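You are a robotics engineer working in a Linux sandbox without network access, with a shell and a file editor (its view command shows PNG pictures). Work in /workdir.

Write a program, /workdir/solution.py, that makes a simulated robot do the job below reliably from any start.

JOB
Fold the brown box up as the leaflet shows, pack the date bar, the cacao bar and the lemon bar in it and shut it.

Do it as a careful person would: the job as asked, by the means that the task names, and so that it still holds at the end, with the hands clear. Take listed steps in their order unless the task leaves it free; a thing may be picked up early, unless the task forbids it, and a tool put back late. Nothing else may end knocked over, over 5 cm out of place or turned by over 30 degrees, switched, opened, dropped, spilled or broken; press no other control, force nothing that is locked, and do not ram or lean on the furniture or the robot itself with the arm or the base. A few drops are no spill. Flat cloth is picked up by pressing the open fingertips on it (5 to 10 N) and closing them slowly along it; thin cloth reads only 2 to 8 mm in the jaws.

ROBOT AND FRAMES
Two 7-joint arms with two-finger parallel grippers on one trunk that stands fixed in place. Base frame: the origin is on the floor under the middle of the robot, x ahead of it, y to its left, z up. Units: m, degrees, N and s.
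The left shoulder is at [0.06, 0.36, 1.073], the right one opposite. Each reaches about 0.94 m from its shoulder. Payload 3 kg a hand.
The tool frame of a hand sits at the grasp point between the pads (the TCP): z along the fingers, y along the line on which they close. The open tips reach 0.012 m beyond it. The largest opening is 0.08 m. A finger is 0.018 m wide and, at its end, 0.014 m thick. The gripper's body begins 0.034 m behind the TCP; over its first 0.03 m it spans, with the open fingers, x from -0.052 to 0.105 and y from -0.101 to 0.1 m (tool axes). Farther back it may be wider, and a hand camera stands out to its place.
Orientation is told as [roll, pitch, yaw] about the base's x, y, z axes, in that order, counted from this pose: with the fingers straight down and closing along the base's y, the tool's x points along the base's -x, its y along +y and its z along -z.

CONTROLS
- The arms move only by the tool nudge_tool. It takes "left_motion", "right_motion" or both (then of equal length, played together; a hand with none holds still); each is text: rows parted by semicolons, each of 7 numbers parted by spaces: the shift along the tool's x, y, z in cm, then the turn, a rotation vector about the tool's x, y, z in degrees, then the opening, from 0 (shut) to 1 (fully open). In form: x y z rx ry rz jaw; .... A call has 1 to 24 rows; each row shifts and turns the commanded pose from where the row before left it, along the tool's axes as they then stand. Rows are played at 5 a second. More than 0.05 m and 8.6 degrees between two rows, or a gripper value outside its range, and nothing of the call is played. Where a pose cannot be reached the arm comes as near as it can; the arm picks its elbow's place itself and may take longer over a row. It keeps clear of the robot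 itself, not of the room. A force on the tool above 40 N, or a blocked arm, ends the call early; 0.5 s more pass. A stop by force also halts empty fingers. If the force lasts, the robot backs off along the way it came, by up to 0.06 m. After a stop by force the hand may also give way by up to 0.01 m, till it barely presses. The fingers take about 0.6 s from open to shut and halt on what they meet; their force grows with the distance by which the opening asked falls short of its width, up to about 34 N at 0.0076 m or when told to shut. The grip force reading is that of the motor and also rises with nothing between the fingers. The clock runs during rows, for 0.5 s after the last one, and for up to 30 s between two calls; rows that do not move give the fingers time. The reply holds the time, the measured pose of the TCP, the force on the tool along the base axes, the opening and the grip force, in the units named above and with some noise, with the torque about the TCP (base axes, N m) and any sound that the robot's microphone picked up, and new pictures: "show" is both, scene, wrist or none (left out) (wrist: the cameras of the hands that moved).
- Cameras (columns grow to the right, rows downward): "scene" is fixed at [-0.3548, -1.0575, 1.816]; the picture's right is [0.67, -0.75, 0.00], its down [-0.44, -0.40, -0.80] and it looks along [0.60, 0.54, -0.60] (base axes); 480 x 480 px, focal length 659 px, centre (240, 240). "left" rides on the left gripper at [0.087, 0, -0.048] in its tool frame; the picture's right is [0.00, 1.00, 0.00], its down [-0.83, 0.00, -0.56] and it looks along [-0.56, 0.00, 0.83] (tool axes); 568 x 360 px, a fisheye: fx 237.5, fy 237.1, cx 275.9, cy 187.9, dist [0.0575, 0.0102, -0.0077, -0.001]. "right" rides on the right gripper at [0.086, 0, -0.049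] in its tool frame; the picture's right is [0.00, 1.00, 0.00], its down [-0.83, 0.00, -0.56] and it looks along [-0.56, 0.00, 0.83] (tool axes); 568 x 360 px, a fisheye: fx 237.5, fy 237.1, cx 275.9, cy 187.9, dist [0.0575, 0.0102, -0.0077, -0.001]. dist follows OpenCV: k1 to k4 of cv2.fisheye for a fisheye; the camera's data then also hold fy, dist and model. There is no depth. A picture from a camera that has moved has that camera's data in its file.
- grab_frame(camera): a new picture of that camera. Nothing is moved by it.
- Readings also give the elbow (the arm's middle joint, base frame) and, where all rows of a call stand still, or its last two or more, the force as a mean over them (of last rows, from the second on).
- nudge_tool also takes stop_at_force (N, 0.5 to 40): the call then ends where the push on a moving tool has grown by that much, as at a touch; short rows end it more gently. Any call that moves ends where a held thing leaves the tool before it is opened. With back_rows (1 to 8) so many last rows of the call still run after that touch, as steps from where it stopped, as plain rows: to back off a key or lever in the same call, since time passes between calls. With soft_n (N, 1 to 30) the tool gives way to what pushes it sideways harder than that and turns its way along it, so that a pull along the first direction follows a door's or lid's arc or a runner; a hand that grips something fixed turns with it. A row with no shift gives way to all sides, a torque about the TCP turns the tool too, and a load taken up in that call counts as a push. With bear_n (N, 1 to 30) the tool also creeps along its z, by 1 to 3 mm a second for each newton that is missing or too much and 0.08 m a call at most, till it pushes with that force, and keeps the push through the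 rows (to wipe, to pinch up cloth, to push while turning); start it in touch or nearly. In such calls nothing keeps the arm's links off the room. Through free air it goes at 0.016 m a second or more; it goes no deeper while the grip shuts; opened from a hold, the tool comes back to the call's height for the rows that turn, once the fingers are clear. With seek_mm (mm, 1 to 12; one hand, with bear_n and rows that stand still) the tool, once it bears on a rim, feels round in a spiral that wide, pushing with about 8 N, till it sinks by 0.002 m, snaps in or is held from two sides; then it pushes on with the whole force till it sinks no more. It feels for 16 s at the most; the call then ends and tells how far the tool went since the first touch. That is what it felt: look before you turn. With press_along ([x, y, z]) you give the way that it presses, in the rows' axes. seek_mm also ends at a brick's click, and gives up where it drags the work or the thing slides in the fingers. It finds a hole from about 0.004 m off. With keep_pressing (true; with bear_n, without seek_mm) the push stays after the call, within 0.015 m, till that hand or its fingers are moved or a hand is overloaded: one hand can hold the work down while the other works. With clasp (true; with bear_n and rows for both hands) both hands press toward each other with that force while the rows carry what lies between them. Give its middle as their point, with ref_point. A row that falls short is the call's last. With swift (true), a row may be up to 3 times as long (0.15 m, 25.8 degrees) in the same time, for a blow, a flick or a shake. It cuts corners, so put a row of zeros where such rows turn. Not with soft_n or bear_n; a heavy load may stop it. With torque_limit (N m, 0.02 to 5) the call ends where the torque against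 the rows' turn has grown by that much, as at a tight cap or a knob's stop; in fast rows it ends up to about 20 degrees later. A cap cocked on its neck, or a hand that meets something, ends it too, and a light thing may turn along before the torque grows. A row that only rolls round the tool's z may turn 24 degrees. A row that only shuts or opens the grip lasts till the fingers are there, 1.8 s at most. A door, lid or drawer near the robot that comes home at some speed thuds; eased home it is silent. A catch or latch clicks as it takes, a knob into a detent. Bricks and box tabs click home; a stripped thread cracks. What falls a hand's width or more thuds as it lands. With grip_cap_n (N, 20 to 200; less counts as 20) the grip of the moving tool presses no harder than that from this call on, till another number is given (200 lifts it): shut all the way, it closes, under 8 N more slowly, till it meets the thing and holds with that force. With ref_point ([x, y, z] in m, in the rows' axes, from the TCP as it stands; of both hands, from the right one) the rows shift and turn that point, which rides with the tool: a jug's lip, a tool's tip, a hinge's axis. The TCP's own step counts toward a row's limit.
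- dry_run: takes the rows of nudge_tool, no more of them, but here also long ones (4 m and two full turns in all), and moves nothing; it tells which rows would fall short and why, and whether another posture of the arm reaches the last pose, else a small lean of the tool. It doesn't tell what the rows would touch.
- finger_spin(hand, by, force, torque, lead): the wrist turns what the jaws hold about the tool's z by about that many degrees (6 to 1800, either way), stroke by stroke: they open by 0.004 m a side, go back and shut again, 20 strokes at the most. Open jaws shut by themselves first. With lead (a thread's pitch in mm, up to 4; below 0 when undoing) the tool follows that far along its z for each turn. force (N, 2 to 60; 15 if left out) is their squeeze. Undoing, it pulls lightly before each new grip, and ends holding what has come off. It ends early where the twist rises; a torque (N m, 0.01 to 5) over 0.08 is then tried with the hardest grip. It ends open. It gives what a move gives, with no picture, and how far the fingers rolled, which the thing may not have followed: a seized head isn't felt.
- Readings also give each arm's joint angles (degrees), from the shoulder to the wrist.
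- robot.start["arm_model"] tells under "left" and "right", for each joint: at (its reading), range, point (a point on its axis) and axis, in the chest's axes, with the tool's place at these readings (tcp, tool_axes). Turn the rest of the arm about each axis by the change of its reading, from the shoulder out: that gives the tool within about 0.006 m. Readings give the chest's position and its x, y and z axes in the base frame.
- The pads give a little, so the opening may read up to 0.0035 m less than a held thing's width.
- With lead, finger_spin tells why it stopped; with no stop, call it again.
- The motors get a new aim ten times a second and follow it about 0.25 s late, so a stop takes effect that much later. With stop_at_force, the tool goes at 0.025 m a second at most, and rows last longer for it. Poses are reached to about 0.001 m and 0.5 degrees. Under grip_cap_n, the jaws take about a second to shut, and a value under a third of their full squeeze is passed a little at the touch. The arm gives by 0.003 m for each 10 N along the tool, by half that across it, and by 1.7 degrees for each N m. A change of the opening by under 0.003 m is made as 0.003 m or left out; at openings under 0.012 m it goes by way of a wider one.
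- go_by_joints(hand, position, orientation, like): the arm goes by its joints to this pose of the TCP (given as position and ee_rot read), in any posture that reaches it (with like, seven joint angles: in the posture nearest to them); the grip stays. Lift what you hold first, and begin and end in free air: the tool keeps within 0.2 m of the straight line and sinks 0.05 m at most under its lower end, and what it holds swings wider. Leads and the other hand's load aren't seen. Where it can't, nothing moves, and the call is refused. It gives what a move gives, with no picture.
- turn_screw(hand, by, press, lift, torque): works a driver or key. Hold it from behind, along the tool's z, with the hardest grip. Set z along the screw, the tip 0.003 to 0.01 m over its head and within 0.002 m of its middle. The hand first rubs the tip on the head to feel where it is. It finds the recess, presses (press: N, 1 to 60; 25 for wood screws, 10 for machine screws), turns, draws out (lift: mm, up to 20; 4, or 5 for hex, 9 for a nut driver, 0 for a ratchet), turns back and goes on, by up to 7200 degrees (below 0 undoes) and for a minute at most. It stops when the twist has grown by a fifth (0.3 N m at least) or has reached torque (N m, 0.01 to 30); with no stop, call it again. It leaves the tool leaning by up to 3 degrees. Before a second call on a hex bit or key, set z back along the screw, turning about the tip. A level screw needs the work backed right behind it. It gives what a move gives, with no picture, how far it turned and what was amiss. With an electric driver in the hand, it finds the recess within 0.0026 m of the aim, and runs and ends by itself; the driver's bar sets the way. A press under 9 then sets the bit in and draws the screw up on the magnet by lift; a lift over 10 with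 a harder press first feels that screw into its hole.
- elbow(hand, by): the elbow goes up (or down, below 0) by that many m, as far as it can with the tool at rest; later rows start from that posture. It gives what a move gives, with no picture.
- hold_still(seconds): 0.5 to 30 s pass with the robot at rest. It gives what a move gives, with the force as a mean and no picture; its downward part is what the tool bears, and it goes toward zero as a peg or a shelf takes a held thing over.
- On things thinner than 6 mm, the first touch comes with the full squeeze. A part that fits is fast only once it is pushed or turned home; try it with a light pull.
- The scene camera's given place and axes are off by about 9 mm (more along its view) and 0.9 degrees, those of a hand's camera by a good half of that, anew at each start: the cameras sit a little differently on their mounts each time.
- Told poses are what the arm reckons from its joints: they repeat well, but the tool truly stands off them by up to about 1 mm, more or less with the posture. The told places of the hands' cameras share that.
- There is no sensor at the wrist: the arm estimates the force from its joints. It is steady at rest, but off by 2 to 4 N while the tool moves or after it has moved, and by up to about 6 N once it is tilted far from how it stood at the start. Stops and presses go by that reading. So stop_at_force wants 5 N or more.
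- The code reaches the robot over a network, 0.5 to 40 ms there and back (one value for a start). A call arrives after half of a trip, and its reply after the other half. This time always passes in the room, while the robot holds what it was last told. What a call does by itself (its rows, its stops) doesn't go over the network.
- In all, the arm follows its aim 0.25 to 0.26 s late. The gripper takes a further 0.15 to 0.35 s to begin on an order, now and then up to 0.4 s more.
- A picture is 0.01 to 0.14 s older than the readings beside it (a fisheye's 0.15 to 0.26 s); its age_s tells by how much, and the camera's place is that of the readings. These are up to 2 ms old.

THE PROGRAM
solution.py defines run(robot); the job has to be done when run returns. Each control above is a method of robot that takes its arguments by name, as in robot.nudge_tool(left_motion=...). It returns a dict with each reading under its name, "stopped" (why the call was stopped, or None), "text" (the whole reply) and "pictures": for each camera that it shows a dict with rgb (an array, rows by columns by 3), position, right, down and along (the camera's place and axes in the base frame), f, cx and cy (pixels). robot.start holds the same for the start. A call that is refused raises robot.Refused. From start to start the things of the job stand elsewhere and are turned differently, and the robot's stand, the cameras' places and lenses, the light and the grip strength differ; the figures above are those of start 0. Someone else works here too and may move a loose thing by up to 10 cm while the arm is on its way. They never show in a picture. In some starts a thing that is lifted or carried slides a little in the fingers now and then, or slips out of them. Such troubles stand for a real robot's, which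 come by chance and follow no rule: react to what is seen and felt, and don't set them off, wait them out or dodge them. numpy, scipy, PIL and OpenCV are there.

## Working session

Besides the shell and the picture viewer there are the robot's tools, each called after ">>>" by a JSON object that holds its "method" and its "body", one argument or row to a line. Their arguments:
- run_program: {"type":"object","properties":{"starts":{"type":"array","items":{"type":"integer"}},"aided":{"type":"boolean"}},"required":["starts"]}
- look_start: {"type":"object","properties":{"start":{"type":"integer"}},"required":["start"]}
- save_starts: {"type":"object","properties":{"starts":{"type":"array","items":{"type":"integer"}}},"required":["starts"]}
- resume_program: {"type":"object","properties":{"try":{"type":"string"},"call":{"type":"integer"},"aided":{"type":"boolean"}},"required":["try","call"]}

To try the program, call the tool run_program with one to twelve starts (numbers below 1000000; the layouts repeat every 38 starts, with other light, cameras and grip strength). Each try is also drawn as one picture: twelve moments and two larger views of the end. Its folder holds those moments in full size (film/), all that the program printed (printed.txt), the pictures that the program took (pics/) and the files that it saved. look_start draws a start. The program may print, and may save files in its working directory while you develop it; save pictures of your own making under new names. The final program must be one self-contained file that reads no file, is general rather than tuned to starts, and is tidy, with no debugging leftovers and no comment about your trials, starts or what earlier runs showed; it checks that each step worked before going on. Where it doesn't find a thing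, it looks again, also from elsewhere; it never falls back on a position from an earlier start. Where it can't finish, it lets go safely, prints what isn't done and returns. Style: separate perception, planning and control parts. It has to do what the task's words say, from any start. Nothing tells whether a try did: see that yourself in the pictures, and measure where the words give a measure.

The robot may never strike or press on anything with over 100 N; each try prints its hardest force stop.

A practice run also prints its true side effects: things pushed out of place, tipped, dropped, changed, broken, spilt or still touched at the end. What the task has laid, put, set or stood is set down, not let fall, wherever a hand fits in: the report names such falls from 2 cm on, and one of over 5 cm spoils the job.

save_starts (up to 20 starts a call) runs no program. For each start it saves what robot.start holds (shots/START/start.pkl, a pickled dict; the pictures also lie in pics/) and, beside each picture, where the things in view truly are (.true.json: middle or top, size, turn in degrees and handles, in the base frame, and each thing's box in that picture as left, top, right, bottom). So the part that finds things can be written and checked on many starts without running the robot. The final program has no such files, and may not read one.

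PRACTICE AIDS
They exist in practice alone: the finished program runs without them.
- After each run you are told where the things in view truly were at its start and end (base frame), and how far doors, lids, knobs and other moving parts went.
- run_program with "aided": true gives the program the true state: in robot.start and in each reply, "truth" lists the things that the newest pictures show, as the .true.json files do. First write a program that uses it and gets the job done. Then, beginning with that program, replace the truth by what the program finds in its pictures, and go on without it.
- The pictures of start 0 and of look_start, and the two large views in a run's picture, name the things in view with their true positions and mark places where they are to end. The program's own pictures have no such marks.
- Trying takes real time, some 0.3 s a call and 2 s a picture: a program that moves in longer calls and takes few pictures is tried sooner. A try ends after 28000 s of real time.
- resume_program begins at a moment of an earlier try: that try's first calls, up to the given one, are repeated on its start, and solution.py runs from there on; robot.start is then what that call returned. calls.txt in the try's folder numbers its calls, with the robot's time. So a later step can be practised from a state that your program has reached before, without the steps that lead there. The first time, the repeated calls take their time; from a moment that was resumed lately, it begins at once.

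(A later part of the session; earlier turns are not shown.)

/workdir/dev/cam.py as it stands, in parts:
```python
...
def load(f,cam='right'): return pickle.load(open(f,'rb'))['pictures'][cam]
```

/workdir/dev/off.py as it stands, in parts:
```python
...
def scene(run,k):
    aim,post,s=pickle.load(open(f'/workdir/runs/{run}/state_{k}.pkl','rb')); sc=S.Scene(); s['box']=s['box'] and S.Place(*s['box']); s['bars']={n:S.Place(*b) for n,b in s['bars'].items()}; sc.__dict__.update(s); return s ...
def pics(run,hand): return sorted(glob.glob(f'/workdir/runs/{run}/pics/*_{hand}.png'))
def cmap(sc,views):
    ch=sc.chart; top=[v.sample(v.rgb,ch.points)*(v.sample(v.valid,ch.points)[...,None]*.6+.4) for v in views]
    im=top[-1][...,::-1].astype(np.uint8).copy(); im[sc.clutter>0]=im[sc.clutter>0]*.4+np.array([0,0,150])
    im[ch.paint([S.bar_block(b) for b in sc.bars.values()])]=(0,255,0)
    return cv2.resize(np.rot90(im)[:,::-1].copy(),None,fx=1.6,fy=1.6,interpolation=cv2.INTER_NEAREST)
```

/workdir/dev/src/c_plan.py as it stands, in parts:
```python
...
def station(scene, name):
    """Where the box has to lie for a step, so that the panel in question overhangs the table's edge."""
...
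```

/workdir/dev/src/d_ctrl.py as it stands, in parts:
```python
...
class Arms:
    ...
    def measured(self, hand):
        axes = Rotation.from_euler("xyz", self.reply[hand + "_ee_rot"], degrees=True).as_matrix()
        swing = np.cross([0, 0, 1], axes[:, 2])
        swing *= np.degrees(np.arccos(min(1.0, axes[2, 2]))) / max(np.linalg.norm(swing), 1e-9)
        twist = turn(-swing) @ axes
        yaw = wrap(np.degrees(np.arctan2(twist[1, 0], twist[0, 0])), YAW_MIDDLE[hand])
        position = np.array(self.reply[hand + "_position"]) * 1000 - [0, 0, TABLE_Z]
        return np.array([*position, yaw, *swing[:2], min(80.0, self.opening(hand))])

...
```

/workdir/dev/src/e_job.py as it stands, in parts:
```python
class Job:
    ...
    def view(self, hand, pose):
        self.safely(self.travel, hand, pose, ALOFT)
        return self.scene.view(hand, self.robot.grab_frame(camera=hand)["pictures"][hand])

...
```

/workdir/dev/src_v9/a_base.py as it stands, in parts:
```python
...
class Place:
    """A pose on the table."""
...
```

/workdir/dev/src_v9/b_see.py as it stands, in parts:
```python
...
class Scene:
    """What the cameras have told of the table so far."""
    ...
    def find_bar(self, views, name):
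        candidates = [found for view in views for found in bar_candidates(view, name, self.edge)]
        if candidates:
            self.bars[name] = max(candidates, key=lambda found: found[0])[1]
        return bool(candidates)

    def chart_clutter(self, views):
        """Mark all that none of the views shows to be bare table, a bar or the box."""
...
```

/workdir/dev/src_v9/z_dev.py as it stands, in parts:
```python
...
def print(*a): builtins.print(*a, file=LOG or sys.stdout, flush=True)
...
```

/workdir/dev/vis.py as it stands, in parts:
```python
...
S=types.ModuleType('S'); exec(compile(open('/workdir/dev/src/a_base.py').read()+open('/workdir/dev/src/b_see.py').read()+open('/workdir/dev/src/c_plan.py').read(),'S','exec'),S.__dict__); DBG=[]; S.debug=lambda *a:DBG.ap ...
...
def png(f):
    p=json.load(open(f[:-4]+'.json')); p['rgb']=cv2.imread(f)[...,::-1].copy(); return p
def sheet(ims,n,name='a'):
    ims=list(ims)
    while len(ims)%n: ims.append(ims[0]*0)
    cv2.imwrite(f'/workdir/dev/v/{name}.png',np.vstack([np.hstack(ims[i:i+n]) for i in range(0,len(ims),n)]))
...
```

```bash
cd /workdir/dev; sed -n 240,480p src/e_job.py; cat src/z_dev.py; cat off.py; cat t1.py; cat t.py; cat sub.py; cat loc.py
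```

```text
        for side, end in ((1, -1), (-1, 1), (1, 1), (-1, -1)):
            self.achieve("front", outcomes_of(ear_name(side, end), 92, 40, 0), action, side, end)

    def front_wall(self):
        def action():
            arms = self.arms
            enter, lift, over, leave = fold_path("left", self.scene.box, (-10, -WALL_Y), -90, WALL_L + TOP_L + INNER_L, 86, 30, -20)
            self.hold_wall("right", 1, 1)
            self.travel("left", raised(enter[0], 10))
            arms.play({"left": enter, "right": [raised(arms.aim["right"], -2)]}, 7); report(self, "entered", "left")
            arms.play({"left": lift}, 10); report(self, "lifted", "left")
            arms.play({"left": over}, 12); report(self, "over", "left")
            arms.play({"left": leave}, 25)
            self.release_wall("right", 1, 1)

        self.achieve("front", outcomes_of("front wall", 38, 0), action)

    def roll(self):
        def shape(front, top, inner, sides):
            return {"front wall": front, "wall top": top, "inner wall": inner, "right side": sides, "left side": sides}

        self.achieve("roll", [shape(89, 87, 92, 89.5), shape(52, 49, 2, 68), shape(40, 25, 0, 68), shape(38, 0, 0, 68)], self.roll_over)

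    def roll_over(self):
        """The left hand brings the wall over the ears while the right one sets the sides upright in turn."""
        arms, box = self.arms, self.scene.box
        enter, lift, over, down, pinch = roll_path(box, self.scene.fitted["wall top"] > 35)
        self.hold_wall("right", 1, 1)
        arms.play({"right": [side_grip("right", box, 1, 1, 0, 0, 17)]}, 3, 4); report(self, "upright", "left")
        self.travel("left", enter)
        arms.play({"left": lift}, 12); report(self, "lifted", "left")
        arms.play({"left": over[:-1]}, 10); report(self, "over", "left")
        behind = (0, 45, 10)
        for side, lean in ((-1, 22), (1, 6)):
            self.release_wall("right", -side, 1, 0, 30); report(self, "freed", "left")
            above, grip = (side_grip("right", box, side, 1, lean, 56, up) for up in (65, 20))
            arms.play({"right": [shifted(arms.aim["right"], box, behind), shifted(above, box, behind), above]})
            self.grip_wall("right", [grip] + [with_jaw(grip, 0)] * 4)
            arms.play({"right": [side_grip("right", box, side, 1, 0, 0, 18)]}, 3, 4); report(self, "upright", "left")
            if side < 0:
                arms.play({"left": over[-1:]}, 5); report(self, "over", "left")
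        self.release_wall("right", 1, 1, 0, 30); report(self, "freed", "left")
        arms.play({"right": [shifted(arms.aim["right"], box, behind), self.aside("right")]}, 30)
        arms.play({"left": down}, 5); report(self, "down", "left")
        self.lock_tabs(pinch)

    def lock_tabs(self, pinch):
        """Pinch the double wall and press it down till both tabs have clicked."""
        arms = self.arms
        free, seat = with_jaw(pinch, 30), waypoint("left", self.scene.box, (0, -WALL_Y + 4, 48), 0)
        arms.clicks = 0
        for attempt in range(3):
            if attempt:
                arms.play({"left": [raised(free, 55)] * 4 + [free]}, 10)
            arms.play({"left": [with_jaw(pinch, 22)] * 3 + [pinch] * 6}, grip_cap_n=20); report(self, "pinched", "left")
            arms.play({"left": [raised(pinch, -16 - attempt)] * 3}, 3); report(self, "sunk", "left")
            arms.play({"left": [pinch] + [free] * 3 + [raised(free, 55)]}, 20, grip_cap_n=200); report(self, "open", "left")
            arms.play({"left": [raised(seat, 14)] * 4 + [raised(seat, 3)]}, 20)
            arms.play({"left": [raised(seat, -15)] * 3}, 3); report(self, "seat", "left")
            arms.play({"left": [raised(seat, 14)]}, 10)
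            if arms.clicks >= 2:
                return

    def flap_and_wings(self):
        def flap():
            box = self.scene.box
            path = fold_path("left", box, (30, FLAP_Y), 90, FLAP_L, 125, 26, -14)
            self.fold("left", path, hold_down("right", box, (-30, 153), 270, 12, -18))

        def wing(side):
            box, worker = self.scene.box, SIDES[-side]
            path = fold_path(worker, box, (side * WING_X, 214), 90 - 90 * side, WING_L, 180, 25)
            self.fold(worker, path, hold_down(other(worker), box, (-50 * side, 160), 90 + 90 * side, 14))

        self.achieve("lid", outcomes_of("flap", 61, 0), flap)
        for side, name in SIDES.items():
            self.achieve("lid", outcomes_of(name + " wing", 89, 45, 0), wing, side)

    def back_wall(self):
        def action():
            box = self.scene.box
            enter, lift, leave = back_path(box, 45, -1.5)
            self.fold("right", (enter, lift[:6], lift[6:], leave), hold_down("left", box, (20, -35), 270, 0))

        self.achieve("pack", outcomes_of("back wall", 30, 0), action)

    # Packing

    def pack(self):
        """The first two bars go to the sides, which leaves room for the fingers around the third."""
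        scene = self.scene
        self.find_bars(BAR_NAMES)
        for count, (name, side) in enumerate(zip(BAR_NAMES, (1, -1, 0))):
            for _ in range(6):
                x = berth(scene, name)
                if x is not None and (x * side > 46 if side else abs(x) < 16):
                    scene.packed.append(name)
                    break
                self.step_aside("right")
                if x is not None and x * side > 22:
                    self.safely(self.shove, side)
                else:
                    self.safely(self.fetch, name, side)
                if not scene.find_bar([self.look()], name):
                    self.find_bars(BAR_NAMES[count:])
                debug_bars(self) #dbg
            else:
                raise Trouble("the %s bar does not go in" % name)

    def fetch(self, name, side):
        arms = self.arms
        grasp, *carry = self.approach(name)
        arms.play({"left": [raised(grasp, 24)]}, 25)
        arms.lower("left", grasp, 3)
        arms.play({"left": [grasp] + [with_jaw(grasp, BAR_SHUT)] * 5}); report(self, "picked")
        if not arms.holds("left", BAR_SHUT - 1, BAR_W + 4):
            raise Halt("the bar is not in the jaws")
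        box = self.scene.box
        over = in_box(box, 28 * side, BAR_SHUT, BAR_LIFTS[1] - CARD - 0.5)
        porch = np.r_[carry[-1][:3], over[3:]]
        try:
            arms.play({"left": carry + [porch, np.r_[porch[:2], over[2:]], over]}, 20, carrying=True); report(self, "over")
            arms.lower("left", in_box(box, 28 * side, BAR_SHUT), 8)
        except Halt:
            self.put_back(porch, grasp[2])
            raise
        free = with_jaw(arms.aim["left"], 40)
        arms.play({"left": [free] * 5 + [raised(free, 25), raised(free, 55)]}, 15); report(self, "placed")
        if side:
            self.shove(side)

    def put_back(self, porch, height):
        """Set a bar that is still held down in front of the box."""
        arms = self.arms
        if arms.holds("left", BAR_SHUT - 1, BAR_W + 4):
            up = np.r_[arms.aim["left"][:2], height + BAR_LIFTS[1], arms.aim["left"][3:]]
            arms.play({"left": [up, np.r_[porch[:2], up[2:]]]}, 20)
            arms.lower("left", np.r_[porch[:2], height, up[3:]], 0)

    def approach(self, name):
        """Come to hover over a bar that a close look has confirmed; gives the path that takes it to the box."""
        scene, arms = self.scene, self.arms
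        confirmed = False
        for _ in range(8):
            path = pick_path(Relief(scene, name, 4), scene.bars[name], scene.box)
            if path is None:
                self.pull_clear(name)
                confirmed = False
                continue
            hover = raised(path[0], 105)
            if confirmed and np.abs(hover - arms.aim["left"]).max() < 10:
                arms.play({"left": [hover]})
                return path
            confirmed = scene.find_bar([self.view("left", hover)], name)
            debug_bars(self) #dbg
            if not confirmed:
                self.find_bars(BAR_NAMES[BAR_NAMES.index(name):])
        raise Trouble("the %s bar cannot be grasped" % name)

    def pull_clear(self, name):
        """Draw a bar by its top out of a place where the hand doesn't fit around it."""
        arms, scene = self.arms, self.scene
        plan = pull_path(scene, name, 4) or pull_path(scene, name, 1) or pull_path(scene, name, -3)
        if plan is None:
            raise Trouble("the %s bar cannot be reached" % name)
        (start, shift), bar = plan, scene.bars[name]
        end, scene.bars[name] = shifted(start, ROOM, shift), Place(*bar.xy + shift[:2], bar.yaw)
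        debug("PULL", name, start.round(), scene.bars[name]) #dbg
        self.travel("left", raised(start, 40), ALOFT)
        arms.lower("left", raised(start, 5), 0)
        arms.play({"left": [start] * 2}, 3); report(self, "pressed")
        arms.play({"left": [end]}, 8); report(self, "pulled")
        arms.play({"left": [raised(end, 15)]})

    def shove(self, side):
        """Push the bar on that side of the box toward the wall with shut fingers."""
        arms, box = self.arms, self.scene.box
        above = in_box(box, -10 * side, 0, 55)
        self.travel("left", above, 0)
        arms.play({"left": [above] * 2 + [in_box(box, -10 * side, 0, 22)]}, 20)
        arms.lower("left", in_box(box, -10 * side, 0), 3)
        arms.play({"left": [in_box(box, 22 * side, 0)] * 2}, 6); report(self, "shoved")
        arms.play({"left": [in_box(box, 14 * side, 0), in_box(box, 14 * side, 0, 55)]}, 15)

    # Shutting

    def shut(self):
        def shape(back, lid, flap):
            return {"back wall": back, "lid": lid, "flap": flap}

        outcomes = [shape(87, 94, 84), shape(85, 84, 75), shape(80, 70, 61)]
        outcomes += [shape(back, lid, 61) for lid in (50, 25, 0) for back in (32, 47)]
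        for _ in range(3):
            self.bring("pack", 50)
            self.safely(self.close_lid)
            self.look(outcomes, 150)
            if self.scene.shows(outcomes[0]):
                return
        raise Trouble("the lid does not stay shut")

    def close_lid(self):
        """The right hand brings the lid down while the left one tucks its flap in."""
        arms, box = self.arms, self.scene.box
        enter, lift, lower = lid_path(box, self.scene.fitted["back wall"])
        hold = on_front(box)
        self.travel("right", enter[0])
        self.travel("left", raised(hold, PRESS + 12))
        arms.play({"left": ease_down(hold), "right": enter[1:]}, 10); report(self, "entered", "right")
        arms.play({"right": lift}, 12); report(self, "lifted", "right")
        ready = at_flap(box, 22, 20, 24)
        arms.play({"left": [raised(hold, 10), shifted(hold, box, (0, -40, 45)), shifted(ready, box, (0, -20, 5))]}, 15)
        arms.play({"right": lower}, 6); report(self, "lowered", "right")
        arms.play({"left": [ready] + [at_flap(box, 23, bend) for bend in (40, 55, 70)]}, 8); report(self, "met", "right")
        arms.play({"left": [at_flap(box, 22, bend) for bend in (80, 92, 106, 120)]}, 8); report(self, "tucked", "right")
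        stages = ((19, 120, 20), (16, 120, 20), (13, 115, 19), (10, 100, 13))
        arms.play({"right": [over_lid(box, gape, 3.5) for gape, _, _ in stages], "left": [at_flap(box, *stage) for stage in stages]}); report(self, "in", "right")
        arms.play({"left": [shifted(arms.aim["left"], box, by) for by in ((0, -14, 3), (0, -60, 25))]}, 15); report(self, "away", "right")
        for gape, push in ((5, 3), (2, 4), (0, 5)):
            arms.play({"right": [over_lid(box, gape, push)]}, 3); report(self, "pressed", "right")
        free = shifted(over_lid(box, 0), box, (0, 4, 8))
        arms.play({"right": [over_lid(box, 0), free, raised(free, 60)]}, 8); report(self, "done", "right")


def run(robot):
    job = Job(robot)
    steps = job.steps()
    for done, (_, step) in enumerate(steps):
        try:
            step()
        except Trouble as trouble:
            print("Stopped because %s. Not done: %s." % (trouble, "; ".join(what for what, _ in steps[done:])))
            job.let_go()
            return
    job.step_aside("right")


FIRST, LAST = 0, 99
STATE = None
VERB = 1
import pickle, base64, sys, time
TRUTH = {}; NOTES = []
def local(robot): return type(robot).__name__ == 'Sim'
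import builtins
LOG = None
def print(*a): builtins.print(*a, file=LOG or sys.stdout, flush=True)
def debug(*a): NOTES.append(' '.join(str(x) for x in a))
def flush():
    if NOTES and VERB: print('      .', ' ; '.join(NOTES)[:900])
    NOTES.clear()
def debug_halt(): print('  > HALT', sys.exc_info()[1])
def take(T):
    for k in [k for k in TRUTH if k.startswith('brown box ')]: del TRUTH[k]
    for t in T: TRUTH[t['name']] = t
def true_place(n):
    b = TRUTH.get(n)
    return b and Place(b['centre'][0] * 1000, b['centre'][1] * 1000, b['yaw'])
def short(k): return ''.join(w[0] for w in k.replace('lid ', '').split())
def debug_reply(arms):
    if LOG: JOINTS.write('%.1f %s\n' % (arms.reply['t'], ' '.join('%g' % v for k in ('_joint angles', '_contact_force') for h in HANDS for v in arms.reply[h + k]))); JOINTS.flush()
    for ln in arms.reply['text'].split('\n'):
        if not ln.startswith(('stops so far', 't:', 'left_', 'right_', 'chest', 'left joints', 'right joints')): print('  >', ln[:200])
def debug_look(job):
    s = job.scene; t = true_place('brown box'); out = '    LOOK t %.0f %s' % (job.arms.reply['t'], s.box)
    if t: out += ' err(%.1f %.1f %.1f)' % (*(s.box.xy - t.xy), wrap(s.box.yaw - t.yaw))
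    for k, v in s.bends.items():
        n = TRUTH.get('brown box ' + {'flap': 'lid flap'}.get(k, k.replace('wing', 'lid wing')))
        if abs(s.fitted[k] - v) > 4 or n and abs(n['now'] - v) > 4: out += ' %s=%.0f/%.0f/%s' % (short(k), v, s.fitted[k], n and round(n['now']))
    print(out); flush()
def debug_bars(job):
    out = '    BARS'
    for n, b in job.scene.bars.items():
        t = true_place(n + ' bar'); out += ' %s%s' % (n[0], b)
        if t: out += 'e(%.1f %.1f %.0f)' % (*(b.xy - t.xy), wrap(b.yaw - t.yaw, 0, 180))
    print(out); flush()
def report(job, tag, cam=None):
    a = job.arms; out = '%-9s t %.1f' % (tag, a.reply['t'])
    for h in HANDS:
        e = a.measured(h) - a.aim[h]; f = a.reply[h + '_contact_force']
        out += ' | %s e(%.1f %.1f %.1f) F(%.1f %.1f %.1f) w%.1f g%.0f' % (h[0], *e[:3], *f, a.opening(h), a.reply[h + '_grip_force']) + (' q' + ','.join('%.0f' % v for v in a.reply[h + '_joint angles']) if VERB > 1 else '')
    if VERB: print(out)
    if local(a.robot): a.robot.note(tag)
    if cam and VERB > 2:
        T = a.robot.truth() if local(a.robot) else a.robot.grab_frame(camera=cam).get('truth', [])
        b = true_place('brown box') if take(T) is None else 0
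        print('    SEE', b, ' '.join('%s=%.0f' % (short(t['name'][10:]), t['now']) for t in T if abs(t.get('now', 0)) > 1))
class Tap:
    def __init__(self, robot): self.r = robot; self.calls = 0
    def __getattr__(self, k):
        f = getattr(self.r, k)
        if k in ('start', 'Refused') or not callable(f): return f
        def call(*a, **kw):
            self.calls += 1; r = f(*a, **kw)
            if k == 'grab_frame': take(r.get('truth', []))
            return r
        return call
def run(robot):
    global LOG, JOINTS
    if not local(robot): LOG = open('log.txt', 'w'); JOINTS = open('joints.txt', 'w')
    job = Job(robot); job.robot = Tap(robot); take(robot.start.get('truth', []))
    state = robot.saved if local(robot) else STATE and pickle.loads(base64.b64decode(STATE))
    def pack():
        s = dict(job.scene.__dict__); s.pop('chart'); s['clutter'] = None
        s['box'] = s['box'] and (*s['box'].xy, s['box'].yaw); s['bars'] = {n: (*b.xy, b.yaw) for n, b in s['bars'].items()}
        return pickle.loads(pickle.dumps((job.arms.aim, job.arms.postures, s)))
    if state:
        job.arms.aim, job.arms.postures, s = state; s['box'] = s['box'] and Place(*s['box']); s['bars'] = {n: Place(*b) for n, b in s['bars'].items()}; job.scene.__dict__.update(s)
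    for k, (what, step) in enumerate(job.steps() + [('end', lambda: job.step_aside('right'))]):
        if FIRST <= k <= LAST + 1:
            if local(robot): robot.stage(k, what, pack())
            else: pickle.dump(pack(), open('state_%d.pkl' % k, 'wb'))
            if k > LAST: break
            print('==', k, what, 't', job.arms.reply['t'])
            try: step()
            except Trouble as e: flush(); print('TROUBLE', e); builtins.print('TROUBLE', k, e); job.let_go(); return
            flush()
from vis import *
import os
def scene(run,k):
    aim,post,s=pickle.load(open(f'/workdir/runs/{run}/state_{k}.pkl','rb')); sc=S.Scene(); s['box']=s['box'] and S.Place(*s['box']); s['bars']={n:S.Place(*b) for n,b in s['bars'].items()}; sc.__dict__.update(s); return sc
def pics(run,hand): return sorted(glob.glob(f'/workdir/runs/{run}/pics/*_{hand}.png'))
def cmap(sc,views):
    ch=sc.chart; top=[v.sample(v.rgb,ch.points)*(v.sample(v.valid,ch.points)[...,None]*.6+.4) for v in views]
    im=top[-1][...,::-1].astype(np.uint8).copy(); im[sc.clutter>0]=im[sc.clutter>0]*.4+np.array([0,0,150])
    im[ch.paint([S.bar_block(b) for b in sc.bars.values()])]=(0,255,0)
    return cv2.resize(np.rot90(im)[:,::-1].copy(),None,fx=1.6,fy=1.6,interpolation=cv2.INTER_NEAREST)
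from off import *
import time
keep={}
for s,sl in ((8,slice(-3,None)),(37,slice(6,9)),(11,slice(-3,None)),(13,slice(3,6))):
    run='030_start%d'%s; sc=scene(run,8 if s!=13 else 1); sc.packed=[]
    views=[sc.view('left',png(p)) for p in pics(run,'left')[sl]]
    for n in S.BAR_NAMES: sc.find_bar(views,n)
    sc.chart_clutter(views)
    sc.bends=scene('030_start8',8).bends; sc.box=S.station(sc,'pack')
    keep[s]=dict(clutter=sc.clutter,bars={n:(*b.xy,b.yaw) for n,b in sc.bars.items()},box=(*sc.box.xy,sc.box.yaw),bends=sc.bends,edge=sc.edge)
pickle.dump(keep,open('/tmp/keep.pkl','wb'))
from off import *
import time
keep=pickle.load(open('/tmp/keep.pkl','rb'))
def mk(s):
    k=keep[s]; sc=S.Scene(); sc.clutter=k['clutter']; sc.bars={n:S.Place(*b) for n,b in k['bars'].items()}; sc.box=S.Place(*k['box']); sc.bends=k['bends']; sc.edge=k['edge']; return sc
for s,name,at in ((37,'lemon',None),(13,'cacao',None),(8,'lemon',None),(13,'cacao',(893,84,-59)),(13,'cacao',(871,51,5))):
    sc=mk(s)
    for n in S.BAR_NAMES:
        if n!=name: del sc.bars[n]
    if at: sc.bars[name]=S.Place(*at)
    bar=sc.bars[name]
    for m in (4,1,-3):
        t=time.time(); q=S.pull_path(sc,name,m); print(s,at,m,q and (q[0].round(),q[1]),round(time.time()-t,1))
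        r=S.Relief(sc,name,m); print('   ',sum(r.admits([p,S.raised(p,60)]) for p in S.presses(bar)))
def sub(f,a,b):
    f=f if '/' in f else '/workdir/dev/src/'+f+'.py'
    s=open(f).read(); assert a in s,(f,a); open(f,'w').write(s.replace(a,b))
import sys,time,os,re,base64; sys.path.insert(0,'/workdir/dev'); from sim import *
import types
def parts(*fs): return ''.join(open('/workdir/dev/src/%s.py'%f).read() for f in fs)
MAIN=('a_base','b_see','c_plan','d_ctrl','e_job')
def source(first=0,last=99,verb=1,state=None):
    s=parts(*MAIN,'z_dev').replace('FIRST, LAST = 0, 99','FIRST, LAST = %d, %d'%(first,last)).replace('VERB = 1','VERB = %d'%verb)
    if state: s=s.replace('STATE = None','STATE = %r'%base64.b64encode(open(state+'/state_%d.pkl'%first,'rb').read()))
    return s
def final(): return re.sub(r'; report\(self.*\)\n','\n',re.sub(r'.*#dbg\n','',parts(*MAIN)))
if __name__=='__main__':
    if sys.argv[1]=='final': open('/workdir/solution.py','w').write(final()); sys.exit()
    if sys.argv[1]=='build': open('/workdir/solution.py','w').write(source(*map(int,sys.argv[2:5]),*sys.argv[5:])); sys.exit()
    start,first,last=map(int,sys.argv[1:4]); kw=eval('dict(%s)'%(sys.argv[4] if len(sys.argv)>4 else ''))
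    sol=types.ModuleType('sol'); sys.modules['sol']=sol; exec(compile(source(first,last,kw.pop('verb',1)),'sol','exec'),sol.__dict__)
    if 'patch' in kw: exec(kw.pop('patch'),sol.__dict__)
    t=time.time()
    if first: s=pickle.load(open(f'/tmp/snap_{start}_{first}.pkl','rb')); s.P.update(kw); s.calls=0
    else: s=Sim(start,**{'edge':.527,**kw})
    try: sol.run(s)
    finally:
        print('sim t %.0f real %.0f'%(s.d.time,time.time()-t),{sol.short(k):round(float(v)) for k,v in s.angles().items()}); pickle.dump((s.P,s.hist),open('/tmp/last.pkl','wb'))
```

```bash
cd /workdir; ls runs | tail -12; cat solution.py | tail -60; for r in runs/036* runs/037* runs/038*; do echo == $r; cat $r/printed.txt | cut -c1-200 | head -50; done
```

```text
033_start3
033_start80
034_start12
034_start2
034_start7
034_start80
034_start9
035_start80
036_start2
036_start80
037_start2
038_start80
        b = true_place('brown box') if take(T) is None else 0
        print('    SEE', b, ' '.join('%s=%.0f' % (short(t['name'][10:]), t['now']) for t in T if abs(t.get('now', 0)) > 1))
class Tap:
    def __init__(self, robot): self.r = robot; self.calls = 0
    def __getattr__(self, k):
        f = getattr(self.r, k)
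        if k in ('start', 'Refused') or not callable(f): return f
        def call(*a, **kw):
            self.calls += 1; r = f(*a, **kw)
            if k == 'grab_frame': take(r.get('truth', []))
            return r
        return call
def run(robot):
    global LOG, JOINTS
    if not local(robot): LOG = open('log.txt', 'w'); JOINTS = open('joints.txt', 'w')
    job = Job(robot); job.robot = Tap(robot); take(robot.start.get('truth', []))
    state = robot.saved if local(robot) else STATE and pickle.loads(base64.b64decode(STATE))
    def pack():
        s = dict(job.scene.__dict__); s.pop('chart'); s['clutter'] = None
        s['box'] = s['box'] and (*s['box'].xy, s['box'].yaw); s['bars'] = {n: (*b.xy, b.yaw) for n, b in s['bars'].items()}
        return pickle.loads(pickle.dumps((job.arms.aim, job.arms.postures, s)))
    if state:
        job.arms.aim, job.arms.postures, s = state; s['box'] = s['box'] and Place(*s['box']); s['bars'] = {n: Place(*b) for n, b in s['bars'].items()}; job.scene.__dict__.update(s)
    for k, (what, step) in enumerate(job.steps() + [('end', lambda: job.step_aside('right'))]):
        if FIRST <= k <= LAST + 1:
            if local(robot): robot.stage(k, what, pack())
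            else: pickle.dump(pack(), open('state_%d.pkl' % k, 'wb'))
            if k > LAST: break
            print('==', k, what, 't', job.arms.reply['t'])
            try: step()
            except Trouble as e: flush(); print('TROUBLE', e); builtins.print('TROUBLE', k, e); job.let_go(); return
            flush()

def run(robot):
    global LOG, JOINTS
    LOG = open('log.txt', 'w'); JOINTS = open('joints.txt', 'w')
    job = Job(robot); arms = job.arms; take(robot.start['truth'])
    arms.play({'right': [np.r_[480, -400, 300, 0, 0, 0, 80]]})
    last = [0]
    def wg(r): last[0] = r['left_opening'] * 1000; return '%.1f/%.0f' % (last[0], r['left_grip_force']) + ('!' if r['stopped'] else '')
    def go(*cmds, dx=0.0):
        r = robot.nudge_tool(left_motion=';'.join('%g 0 0 0 0 0 %.5f' % (dx * (-1) ** i, c / 80) for i, c in enumerate(cmds)))
        return wg(r)
    def grip(frm, target, off=0.3):
        a = go(frm, frm); aim = last[0] - round(last[0] - target); b = go(*[aim - off] * 4)
        return '%s[%.1f]%s' % (a[:4], aim, b)
    for name in ['date', 'cacao']:
        take(robot.grab_frame(camera='scene')['truth']); bar = true_place(name + ' bar')
        if name == 'date':
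            p = np.array([626., 94, 30, -165, 0, -12, 0]); job.travel('left', raised(p, 40), 195); arms.play({'left': [p] * 2}, 3); arms.play({'left': [p + [-30, -15, 0, 0, 0, 0, 0]]}, 8)
            job.travel('left', raised(arms.aim['left'], 100), 195); take(robot.grab_frame(camera='left')['truth']); take(robot.grab_frame(camera='scene')['truth']); bar = true_place(name + ' bar')
        grasp = [g for g in (waypoint('left', ROOM, (*bar.xy, 5), f, jaw=50) for f in wrap(bar.yaw + 90, 110, 180) + np.array([0, 180])) if within_reach(g, 0)]
        grasp = grasp[0]
        job.travel('left', raised(grasp, 124), 195); take(robot.grab_frame(camera='scene')['truth']); take(robot.grab_frame(camera='left')['truth']); now = true_place(name + ' bar'); grasp[:2] = now.xy; print(name, bar, now)
        job.travel('left', raised(grasp, 24), 0); arms.lower('left', grasp, 3)
        for k in range(8):
            print(grip(50, 29.2), grip(35, 29.2))
            if k % 2: go(50, 50); arms.play({'left': [raised(grasp, 30)]}); print('   air', grip(50, 29.2), grip(35, 29.2), grip(50, 29.2, 0.45)); arms.play({'left': [raised(grasp, 30)] * 2 + [grasp]}, 10)
        go(50, 50)
        arms.play({'left': [grasp] * 4 + [raised(grasp, 80)]}, grip_cap_n=200)
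== runs/036_start2
== runs/036_start80
== runs/037_start2
== runs/038_start80
```

```bash
cd /workdir; cat /tmp/s.sh; cat /tmp/f.sh; cat /tmp/l.sh; ls dev; sed -n 1,60p dev/vis.py; cat dev/layouts.py
```

```text
# summary of a run: s.sh NNN
for d in /workdir/runs/$1_start*; do s=${d##*start}; echo "#### $s ($((s%38))) $(grep -c LOOK $d/log.txt) looks; last: $(grep '^==' $d/log.txt | tail -1 | cut -c1-50)"; grep -E "^  > (left|right|stop|HALT)|^==|TROUBLE|UNW|PULL" $d/log.txt | grep -v "HALT stopped\|HALT a pose" | grep -B1 -v "^==" | grep -v "^--" | sed -E 's/out of reach, approached as far as the arm can//; s/\(the readings.*//; s/^ *\. .*(UNW[A-Z]* [A-Za-z]*).*/  \1/; s/^ *\. .*(PULL[^;]*).*/  \1/; s/^(== [0-9]).* t /\1 t /; s/ +/ /g' | cut -c1-120 | tr '\n' '|'; echo; done
sed -E 's/\| l e\(([^)]*)\) F\(([^)]*)\) w([^ ]*) g[0-9]+ \| r e\(([^)]*)\) F\(([^)]*)\) w([^ ]*) g[0-9]+/l(\2) w\3 r(\5) w\6/; s/^ *//; s/ deg//g; s/  +/ /g' | cut -c1-${W:-200}
cd /workdir; python3 dev/loc.py "$@" 2>&1 | sed 's/np.float64//g' | cut -c1-${W:-260}
cam.py
col.py
col2.py
dill_lite.py
e1.py
e2.py
e3.py
e4.py
e5.py
film.py
gap.py
kin.py
lay.py
layouts.py
lib0.py
lib1.py
loc.py
off.py
reach.py
sim.py
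sim_v1.py
sol_032.py
src
src_v1
src_v2
src_v3
src_v4
src_v5
src_v6
src_v7
src_v8
src_v9
sub.py
t.py
t1.py
top.py
v
vis.py
x1.py
x2.py
x3.py
import sys,types,json,pickle,glob,numpy as np,cv2
sys.path.insert(0,'/workdir/dev')
S=types.ModuleType('S'); exec(compile(open('/workdir/dev/src/a_base.py').read()+open('/workdir/dev/src/b_see.py').read()+open('/workdir/dev/src/c_plan.py').read(),'S','exec'),S.__dict__); DBG=[]; S.debug=lambda *a:DBG.append(a)
from layouts import layout
def pic(s,cam): return pickle.load(open(f'/workdir/shots/{s}/start.pkl','rb'))['pictures'][cam]
def png(f):
    p=json.load(open(f[:-4]+'.json')); p['rgb']=cv2.imread(f)[...,::-1].copy(); return p
def sheet(ims,n,name='a'):
    ims=list(ims)
    while len(ims)%n: ims.append(ims[0]*0)
    cv2.imwrite(f'/workdir/dev/v/{name}.png',np.vstack([np.hstack(ims[i:i+n]) for i in range(0,len(ims),n)]))
def overlay(v,solids,scale=1,col=(0,255,0),im=None):
    if im is None: im=cv2.resize(v.rgb[...,::-1].astype(np.uint8),None,fx=scale,fy=scale,interpolation=cv2.INTER_CUBIC)
    for c in solids:
        f=v.cast(c); h=f[cv2.convexHull(f[:,:2].astype(np.float32),returnPoints=False)[:,0]]
        P=np.vstack([np.linspace(a,b,8) for a,b in zip(h,np.roll(h,-1,0))]); cv2.polylines(im,[np.round(((v.pixels(P)+.5)*scale-.5)*16).astype(np.int32)],True,col,1,cv2.LINE_AA,4)
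    return im
import json,numpy as np
def layout(s):
    T={}; Y=None
    for c in ['scene','right','left']:
        for t in json.load(open(f'/workdir/shots/{s}/pics/000_{c}.true.json'))['things']:
            T[t['name']]=t
            if t['name']=='pothos cutting': Y=t['centre'][1]*1000
    bars={n:(*(np.array(T[n+' bar']['centre'][:2])*1000),T[n+' bar']['yaw']) for n in('date','cacao','lemon')}
    b=T['brown box']
    return (b['centre'][0]*1000,b['centre'][1]*1000,b['yaw']),bars,Y
```

```bash
cd /workdir; for r in runs/036* runs/037* runs/038*; do echo == $r; cat $r/log.txt | cut -c1-170 | head -36; done
```

```text
== runs/036_start2
date (604.0, 109.0, 53.0 deg) (604.0, 109.0, 53.0 deg)
29.5 31.4/10>31.4/9(2.3) 31.4/9>31.4/10(2.3) 31.4/9>31.4/9(2.5) 31.0/10>31.0/10(2.4) 31.0/10>31.0/10(2.1) 31.0/10>31.0/11(2.1)
29 30.7/10>30.7/9(2.7) 30.7/10>30.7/10(2.5) 30.7/10>30.7/10(2.3) 30.7/11>30.7/11(2.1) 30.7/11>30.7/11(2.1) 30.7/11>30.7/11(1.9)
28.5 30.4/12>30.4/13(2.5) 30.4/11>30.4/11(2.3) 30.4/10>30.4/10(2.3) 30.0/10>30.0/11(1.9) 30.4/9>30.4/10(2.1) 30.4/9>30.4/9(2.1)
28 30.0/10>30.0/10(2.3) 30.0/10>30.0/9(2.1) 30.0/12>30.0/11(2.5) 30.0/9>30.0/10(2.1) 30.0/10>30.0/10(2.1) 30.0/9>30.0/9(2.4)
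cacao (699.0, 87.0, 9.0 deg) (699.0, 87.0, 9.0 deg)
33 32.3/5>32.3/5(2.1) 33.0/2>33.0/2(2.1) 32.7/3>32.7/3(2.0) 32.7/3>32.7/3(1.7) 34.7/0>34.7/0(1.9) 33.7/0>33.7/0(1.7)
32.5 30.4/23>30.4/23(2.0) 32.0/5>32.0/5(2.3) 33.0/2>33.0/3(2.1) 33.0/3>33.0/3(1.9) 34.0/0>34.0/0(1.9) 33.0/3>33.0/3(1.7)
32 30.4/24!>30.4/23(1.7) 32.3/3>32.7/3(1.9) 31.7/5!>31.7/5(1.4) 32.7/2>32.7/2(1.9) 31.7/6!>31.7/5(1.4) 33.7/0>33.7/0(1.7)
31.5 30.4/24>30.4/24(2.2) 30.0/24!>30.0/24(1.4) 31.4/6>31.4/6(2.1) 30.0/25!>30.0/24(1.4) 31.4/5>31.4/6(1.7) 31.4/5!>31.4/6(1.4)
31 31.7/4>31.7/3(2.3) 32.0/3>32.0/3(2.5) 30.0/25!>30.0/25(1.8) 30.0/25!>30.0/25(1.3) 30.0/25!>30.0/24(1.8) 30.0/25!>30.0/24(1.2)
30.5 31.4/6>31.4/6(2.5) 31.4/6>31.4/6(2.1) 31.0/2!>31.4/4(2.4) 31.0/2!>29.4/26(1.6) 29.4/25!>29.4/25(1.5) 29.4/25!>29.4/25(1.5)
30 31.0/4>31.0/4(2.1) 30.7/6>30.7/6(2.6) 31.0/6>31.0/6(2.3) 31.0/6>31.0/6(2.1) 31.0/7>31.0/6(1.9) 31.0/6>31.0/6(1.7)
29.5 31.0/6>31.0/6(2.3) 30.7/7>30.7/6(2.6) 31.0/6>31.0/6(2.3) 31.0/6>31.0/7(2.1) 31.0/7>31.0/7(2.3) 31.0/7>31.0/7(2.4)
29 30.4/9>30.4/9(2.3) 30.7/8>30.7/8(2.1) 30.4/10>30.4/10(2.3) 30.4/9>30.4/9(2.1) 30.7/8>30.7/8(1.9) 30.4/9>30.4/9(2.1)
28 30.0/14>30.0/14(2.3) 30.4/13>30.4/12(2.5) 30.0/14>30.0/14(2.2) 30.0/13>30.0/14(2.3) 30.4/12>30.4/12(2.3) 30.4/12>30.4/12(1.9)
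26 30.0/17>30.0/17(2.3) 30.0/18>30.0/17(3.0) 30.0/17>30.0/17(2.5) 30.0/17>30.0/16(2.1) 30.0/17>30.0/17(2.3) 30.0/18>30.0/18(2.3)
== runs/036_start80
date (586.0, 91.0, 111.0 deg) (586.0, 91.0, 111.0 deg)
29.5 25.5/25!>29.7/0(2.4) 29.7/0>29.7/0(2.5) 29.7/0>29.7/0(2.6) 29.7/0>29.7/0(2.3) 29.7/0>29.7/0(2.1) 29.7/0>29.7/0(1.9)
29 28.6/0>28.6/0(2.5) 28.8/0>28.8/0(2.5) 28.8/0>28.8/0(2.5) 30.2/0>30.2/0(2.1) 29.1/0>29.1/0(2.2) 29.1/0>29.1/0(2.1)
28.5 27.4/0>27.4/0(2.5) 29.4/0>29.4/0(2.7) 28.6/0>28.6/0(2.7) 30.0/0>30.0/0(2.1) 30.0/0>30.0/0(2.1) 28.8/0>28.8/0(2.1)
28 26.9/0>26.9/0(2.5) 26.9/0>26.9/0(2.5) 28.0/0>28.0/0(2.5) 26.9/0>26.9/0(2.1) 26.9/0>26.9/0(2.3) 29.7/0>29.7/0(2.1)
cacao (739.0, 27.0, -111.0 deg) (739.0, 27.0, -111.0 deg)
33 33.3/2>33.3/1(2.3) 33.0/0>33.0/0(2.3) 33.0/0>33.0/0(2.5) 33.3/0>33.3/0(1.9) 33.3/0>33.3/0(1.9) 33.3/0>33.3/0(1.9)
32.5 32.5/0>32.5/0(2.3) 33.6/0>33.6/0(2.3) 32.5/0>32.5/0(2.5) 33.6/0>33.6/0(1.9) 33.6/0>33.6/0(2.1) 32.8/0>32.8/0(1.9)
32 31.9/0>31.9/0(2.3) 31.6/0>31.6/0(2.3) 31.9/0>31.9/0(2.3) 31.4/1>31.4/1(2.1) 33.3/0>33.3/0(1.9) 33.3/0>33.3/0(2.1)
31.5 31.4/0>31.4/1(2.3) 31.1/2>31.1/2(2.3) 30.8/2>30.8/2(2.3) 31.1/1>31.1/1(2.1) 33.3/0>33.3/0(2.1) 33.3/0>33.3/0(2.1)
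31 31.4/1>31.4/1(2.3) 30.2/7>30.2/7(2.5) 30.8/3>30.8/3(2.7) 31.1/1>31.1/1(2.1) 30.8/2>30.8/3(1.9) 31.1/2>31.1/2(1.9)
30.5 30.8/2>30.8/3(2.3) 30.0/8>30.0/8(2.5) 30.8/3>30.8/3(2.5) 30.0/7>30.0/8(1.9) 30.8/3>30.8/4(2.0) 30.5/4!>30.5/3(2.1)
30 30.5/4>30.5/4(2.5) 30.5/4>30.5/4(2.5) 30.2/0>30.2/0(2.8) 30.2/0>30.2/0(2.3) 30.0/0>30.0/0(2.0) 30.2/0>30.2/0(1.9)
29.5 29.4/1>29.4/1(2.7) 29.4/1>29.4/0(2.5) 29.4/1>29.4/1(2.5) 29.4/0>29.4/0(2.3) 29.7/0>29.7/0(2.3) 29.7/0>29.7/0(2.0)
29 29.1/2>29.1/2(2.5) 30.0/0>30.0/0(2.7) 29.1/0>29.1/1(6.3) 28.6/3>28.6/3(2.6) 29.1/2>29.1/2(2.1) 28.0/7>28.0/7(2.3)
28 28.6/3>28.6/3(2.6) 28.6/4>28.6/4(3.1) 28.3/5>28.3/5(2.5) 28.6/4>28.6/4(2.1) 29.7/0>29.7/0(2.3) 28.6/4>28.6/4(2.3)
26 27.7/12>27.7/12(2.7) 27.4/14>27.4/14(2.7) 27.7/12>27.7/12(2.5) 27.7/12>27.7/13(2.1) 27.7/12>27.7/12(2.3) 27.7/12>27.7/12(2.3)
== runs/037_start2
air 30 0.8 two calls 50.2/0 30.0/0 30.0/0 30.0/0 | one call 50.2/0 30.0/0 | moving 50.2/0 29.0/0
air 30 1.3 two calls 50.2/0 30.0/0 30.0/0 30.0/0 | one call 50.2/0 30.0/0 | moving 50.2/0 29.0/0
air 30 1.7 two calls 50.2/0 30.0/0 30.0/0 30.0/0 | one call 50.2/0 30.0/0 | moving 50.2/0 28.1/0
air 30 2.5 two calls 50.2/0 30.0/0 27.1/0 27.1/0 | one call 50.2/0 27.1/0 | moving 50.2/0 28.1/0
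air 30.4 0.8 two calls 50.2/0 30.0/0 30.0/0 30.0/0 | one call 50.2/0 30.0/0 | moving 50.2/0 30.0/0
air 30.4 1.3 two calls 50.2/0 30.0/0 30.0/0 30.0/0 | one call 50.2/0 30.0/0 | moving 50.2/0 29.0/0
air 30.4 1.7 two calls 50.2/0 30.0/0 30.0/0 30.0/0 | one call 50.2/0 30.0/0 | moving 50.2/0 29.0/0
air 30.4 2.5 two calls 50.2/0 30.0/0 27.1/0 27.1/0 | one call 50.2/0 27.1/0 | moving 50.2/0 28.1/0
grid ['28.1/0', '28.1/0', '28.1/0', '29.0/0', '29.0/0', '29.0/0', '30.0/0', '30.0/0', '30.0/0', '30.0/0', '30.0/0', '31.0/0', '31.0/0', '31.0/0', '32.0/0', '32.0/0', '32.
cacao (699.0, 87.0, 9.0 deg) (699.0, 87.0, 9.0 deg)
30.5 31.4/12>31.4/13 31.4/12>31.4/12 31.4/12>31.4/13 31.4/12>31.4/12
31 31.7/10>31.7/10 31.7/10>31.7/10 31.4/12>31.4/12 31.4/12>31.4/12
31.5 31.7/9>31.7/10 31.7/9>31.7/9 32.0/8>32.0/9 31.7/10>31.7/9
32 32.0/8>32.0/8 32.0/7>32.0/6 31.7/8>31.7/8 32.0/6>32.0/6
== runs/038_start80
date (587.0, 91.0, 111.0 deg) (587.0, 91.0, 111.0 deg)
49.8[28.8]29.7/10 34.7[28.7]29.4/12
49.6[29.6]30.0/7 35.0[29.0]29.7/10
   air 49.8[28.8]28.6/0 34.7[28.7]28.6/0 49.8[28.8]28.6/0
49.8[28.8]29.4/9 35.6[29.6]24.1/19!
50.1[29.1]29.1/0 35.0[29.0]29.1/0
   air 50.1[29.1]29.1/0 35.0[29.0]29.1/0 50.1[29.1]28.0/0
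50.1[29.1]29.1/0 35.0[29.0]29.1/0
50.1[29.1]29.1/0 35.0[29.0]29.1/0
   air 50.1[29.1]29.1/0 35.0[29.0]29.1/0 50.1[29.1]28.0/0
50.1[29.1]29.1/0 35.0[29.0]29.1/0
50.1[29.1]29.1/0 35.0[29.0]29.1/0
   air 50.1[29.1]29.1/0 35.0[29.0]29.1/0 50.1[29.1]28.0/0
cacao (739.0, 27.0, -111.0 deg) (739.0, 27.0, -111.0 deg)
50.1[29.1]29.1/0 35.0[29.0]29.1/0
50.1[29.1]29.1/0 35.0[29.0]29.1/0
   air 50.1[29.1]29.1/0 35.0[29.0]29.1/0 50.1[29.1]28.0/0
50.1[29.1]29.1/0 35.0[29.0]29.1/0
50.1[29.1]29.1/0 35.0[29.0]29.1/0
   air 50.1[29.1]29.1/0 35.0[29.0]29.1/0 50.1[29.1]28.0/0
50.1[29.1]29.1/0 35.0[29.0]29.1/0
50.1[29.1]29.1/0 35.0[29.0]29.1/0
   air 50.1[29.1]29.1/0 35.0[29.0]29.1/0 50.1[29.1]28.0/0
50.1[29.1]29.1/0 35.0[29.0]29.1/0
50.1[29.1]29.1/0 35.0[29.0]29.1/0
   air 50.1[29.1]29.1/0 35.0[29.0]29.1/0 50.1[29.1]28.0/0
```

```bash
cd /workdir/dev; export OMP_NUM_THREADS=1; ls ../runs | grep -E "^03[012]" | tr '\n' ' '; nproc; cat > t1.py <<'EOF'
from off import *
from multiprocessing import Pool
import sys
bends=scene('030_start8',8).bends
def work(run):
    try:
        ks=[k for k in (8,1) if os.path.exists(f'/workdir/runs/{run}/state_{k}.pkl')]
        if not ks: return None
        sc=scene(run,ks[0]); sc.packed=[]
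        P=pics(run,'left'); pos=np.array([json.load(open(p[:-4]+'.json'))['position'] for p in P])
        idx=[i for i in range(len(P)-2) if abs(pos[i][0]-.57)<.004 and abs(pos[i][1])<.004 and abs(pos[i+1][1]-.15)<.004]
        i=idx[1] if ks[0]==8 and len(idx)>1 else idx[0]
        if i==idx[0]: sc=scene(run,1)
        views=[sc.view('left',png(p)) for p in P[i:i+3]]
        for n in S.BAR_NAMES: sc.find_bar(views,n)
        sc.chart_clutter(views)
        if i==idx[0]: sc.bends=bends; sc.box=S.station(sc,'pack')
        return run,dict(clutter=sc.clutter,bars={n:(*b.xy,b.yaw) for n,b in sc.bars.items()},box=(*sc.box.xy,sc.box.yaw),bends=sc.bends,edge=sc.edge,im=cmap(sc,views),first=i==idx[0])
    except Exception as e: print(run,repr(e))
runs=sorted(os.path.basename(r) for a in sys.argv[1:] for r in glob.glob('/workdir/runs/%s_start*'%a))
keep=pickle.load(open('/tmp/keep2.pkl','rb')) if os.path.exists('/tmp/keep2.pkl') else {}
keep.update(r for r in Pool(4).map(work,runs) if r)
pickle.dump(keep,open('/tmp/keep2.pkl','wb')); print(len(keep))
EOF
time python3 t1.py 030 031 032
```

```text
030_start1 030_start11 030_start13 030_start3 030_start37 030_start8 031_start39 031_start46 031_start49 031_start51 031_start56 031_start65 031_start69 031_start70 031_start71 031_start72 031_start73 031_start75 032_start101 032_start106 032_start108 032_start109 032_start110 032_start111 032_start79 032_start80 032_start84 032_start87 032_start89 032_start92 1
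29
real	1m52.408s
user	3m38.773s
sys	0m0.612s
```

```bash
cd /workdir/dev; export OMP_NUM_THREADS=1; cat > t.py <<'EOF'
from off import *
import time
keep=pickle.load(open('/tmp/keep2.pkl','rb'))
def mk(s):
    k=keep[s]; sc=S.Scene(); sc.clutter=k['clutter']; sc.bars={n:S.Place(*b) for n,b in k['bars'].items()}; sc.box=S.Place(*k['box']); sc.bends=k['bends']; sc.edge=k['edge']; return sc
if __name__=='__main__':
    sheet([keep[r]['im'] for r in ('032_start89','032_start109','032_start106')],3)
    for r in ('032_start89','032_start109','032_start106'): print(r,np.round(list(keep[r]['bars'].values())).tolist(),np.round(keep[r]['box']),keep[r]['first'])
EOF
python3 t.py; cat ../runs/032_start109/log.txt | grep -A12 "^== 8" | cut -c1-220;  cat ../runs/032_start106/log.txt | grep -A30 "^== 8" | grep -E "BARS|PULL|TROU" | cut -c1-220; cat ../runs/032_start89/log.txt | grep -A30 "^== 8" | grep -E "BARS|PULL|TROU" | cut -c1-220
```

```text
032_start89 [[596.0, -36.0, 76.0], [868.0, 85.0, 74.0], [718.0, 2.0, 12.0]] [ 605. -182.  163.] False
032_start109 [[894.0, 84.0, 118.0], [680.0, 68.0, 97.0], [700.0, -19.0, 113.0]] [ 605. -167.  163.] False
032_start106 [[728.0, 188.0, 54.0], [865.0, 28.0, 4.0], [808.0, 104.0, 0.0]] [ 606. -148. -197.] False
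== 8 packing the bars t 530.7
    BARS d(894.0, 83.5, 118.5 deg)e(1.0 -0.5 -2) c(680.0, 67.5, 97.0 deg)e(-1.0 -0.5 0) l(700.0, -19.0, 113.0 deg)e(2.0 1.0 1)
      . d 1.28 0.2 (894.0, 83.5, 118.5 deg) ; d 1.28 0.2 (894.0, 83.5, 118.5 deg) ; c 0.98 0.21 (681.0, 67.5, 97.0 deg) ; c 1.03 0.19 (680.0, 67.5, 97.0 deg) ; l 1.33 0.24 (698.0, -20.0, 111.5 deg) ; l 1.33 0.24 (698.0, 
TROUBLE the date bar cannot be reached
    BARS d(728.5, 188.0, 54.5 deg)e(3.5 0.0 0) c(865.0, 27.5, 4.0 deg)e(2.0 -0.5 -1) l(808.0, 104.5, 0.0 deg)e(2.0 -1.5 0)
    BARS d(715.0, 127.5, 54.5 deg)e(4.0 -2.5 0) c(865.0, 27.5, 4.0 deg)e(2.0 -0.5 -1) l(808.0, 104.5, 0.0 deg)e(2.0 -1.5 0)
      . PULL date [740. 186.  32.  60.  12. -16.   0.] (713.5, 128.0, 54.5 deg) ; d 1.54 0.26 (715.0, 127.5, 54.5 deg)
    BARS d(557.5, -130.5, 161.5 deg)e(1.5 0.5 -2) c(865.0, 27.5, 4.0 deg)e(2.0 -0.5 -1) l(808.0, 104.5, 0.0 deg)e(2.0 -1.5 0)
TROUBLE the cacao bar cannot be reached
    BARS d(596.5, -35.5, 75.5 deg)e(-0.5 -0.5 -0) c(868.0, 85.0, 74.5 deg)e(-2.0 0.0 -0) l(717.5, 2.5, 11.5 deg)e(0.5 0.5 2)
    BARS d(599.0, -35.0, 75.5 deg)e(2.0 0.0 -0) c(868.0, 85.0, 74.5 deg)e(-2.0 0.0 -0) l(717.5, 2.5, 11.5 deg)e(0.5 0.5 2)
    BARS d(555.5, -164.5, 164.5 deg)e(0.5 2.5 -0) c(868.0, 85.0, 74.5 deg)e(-2.0 0.0 -0) l(717.5, 2.5, 11.5 deg)e(0.5 0.5 2)
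TROUBLE the cacao bar cannot be reached
```

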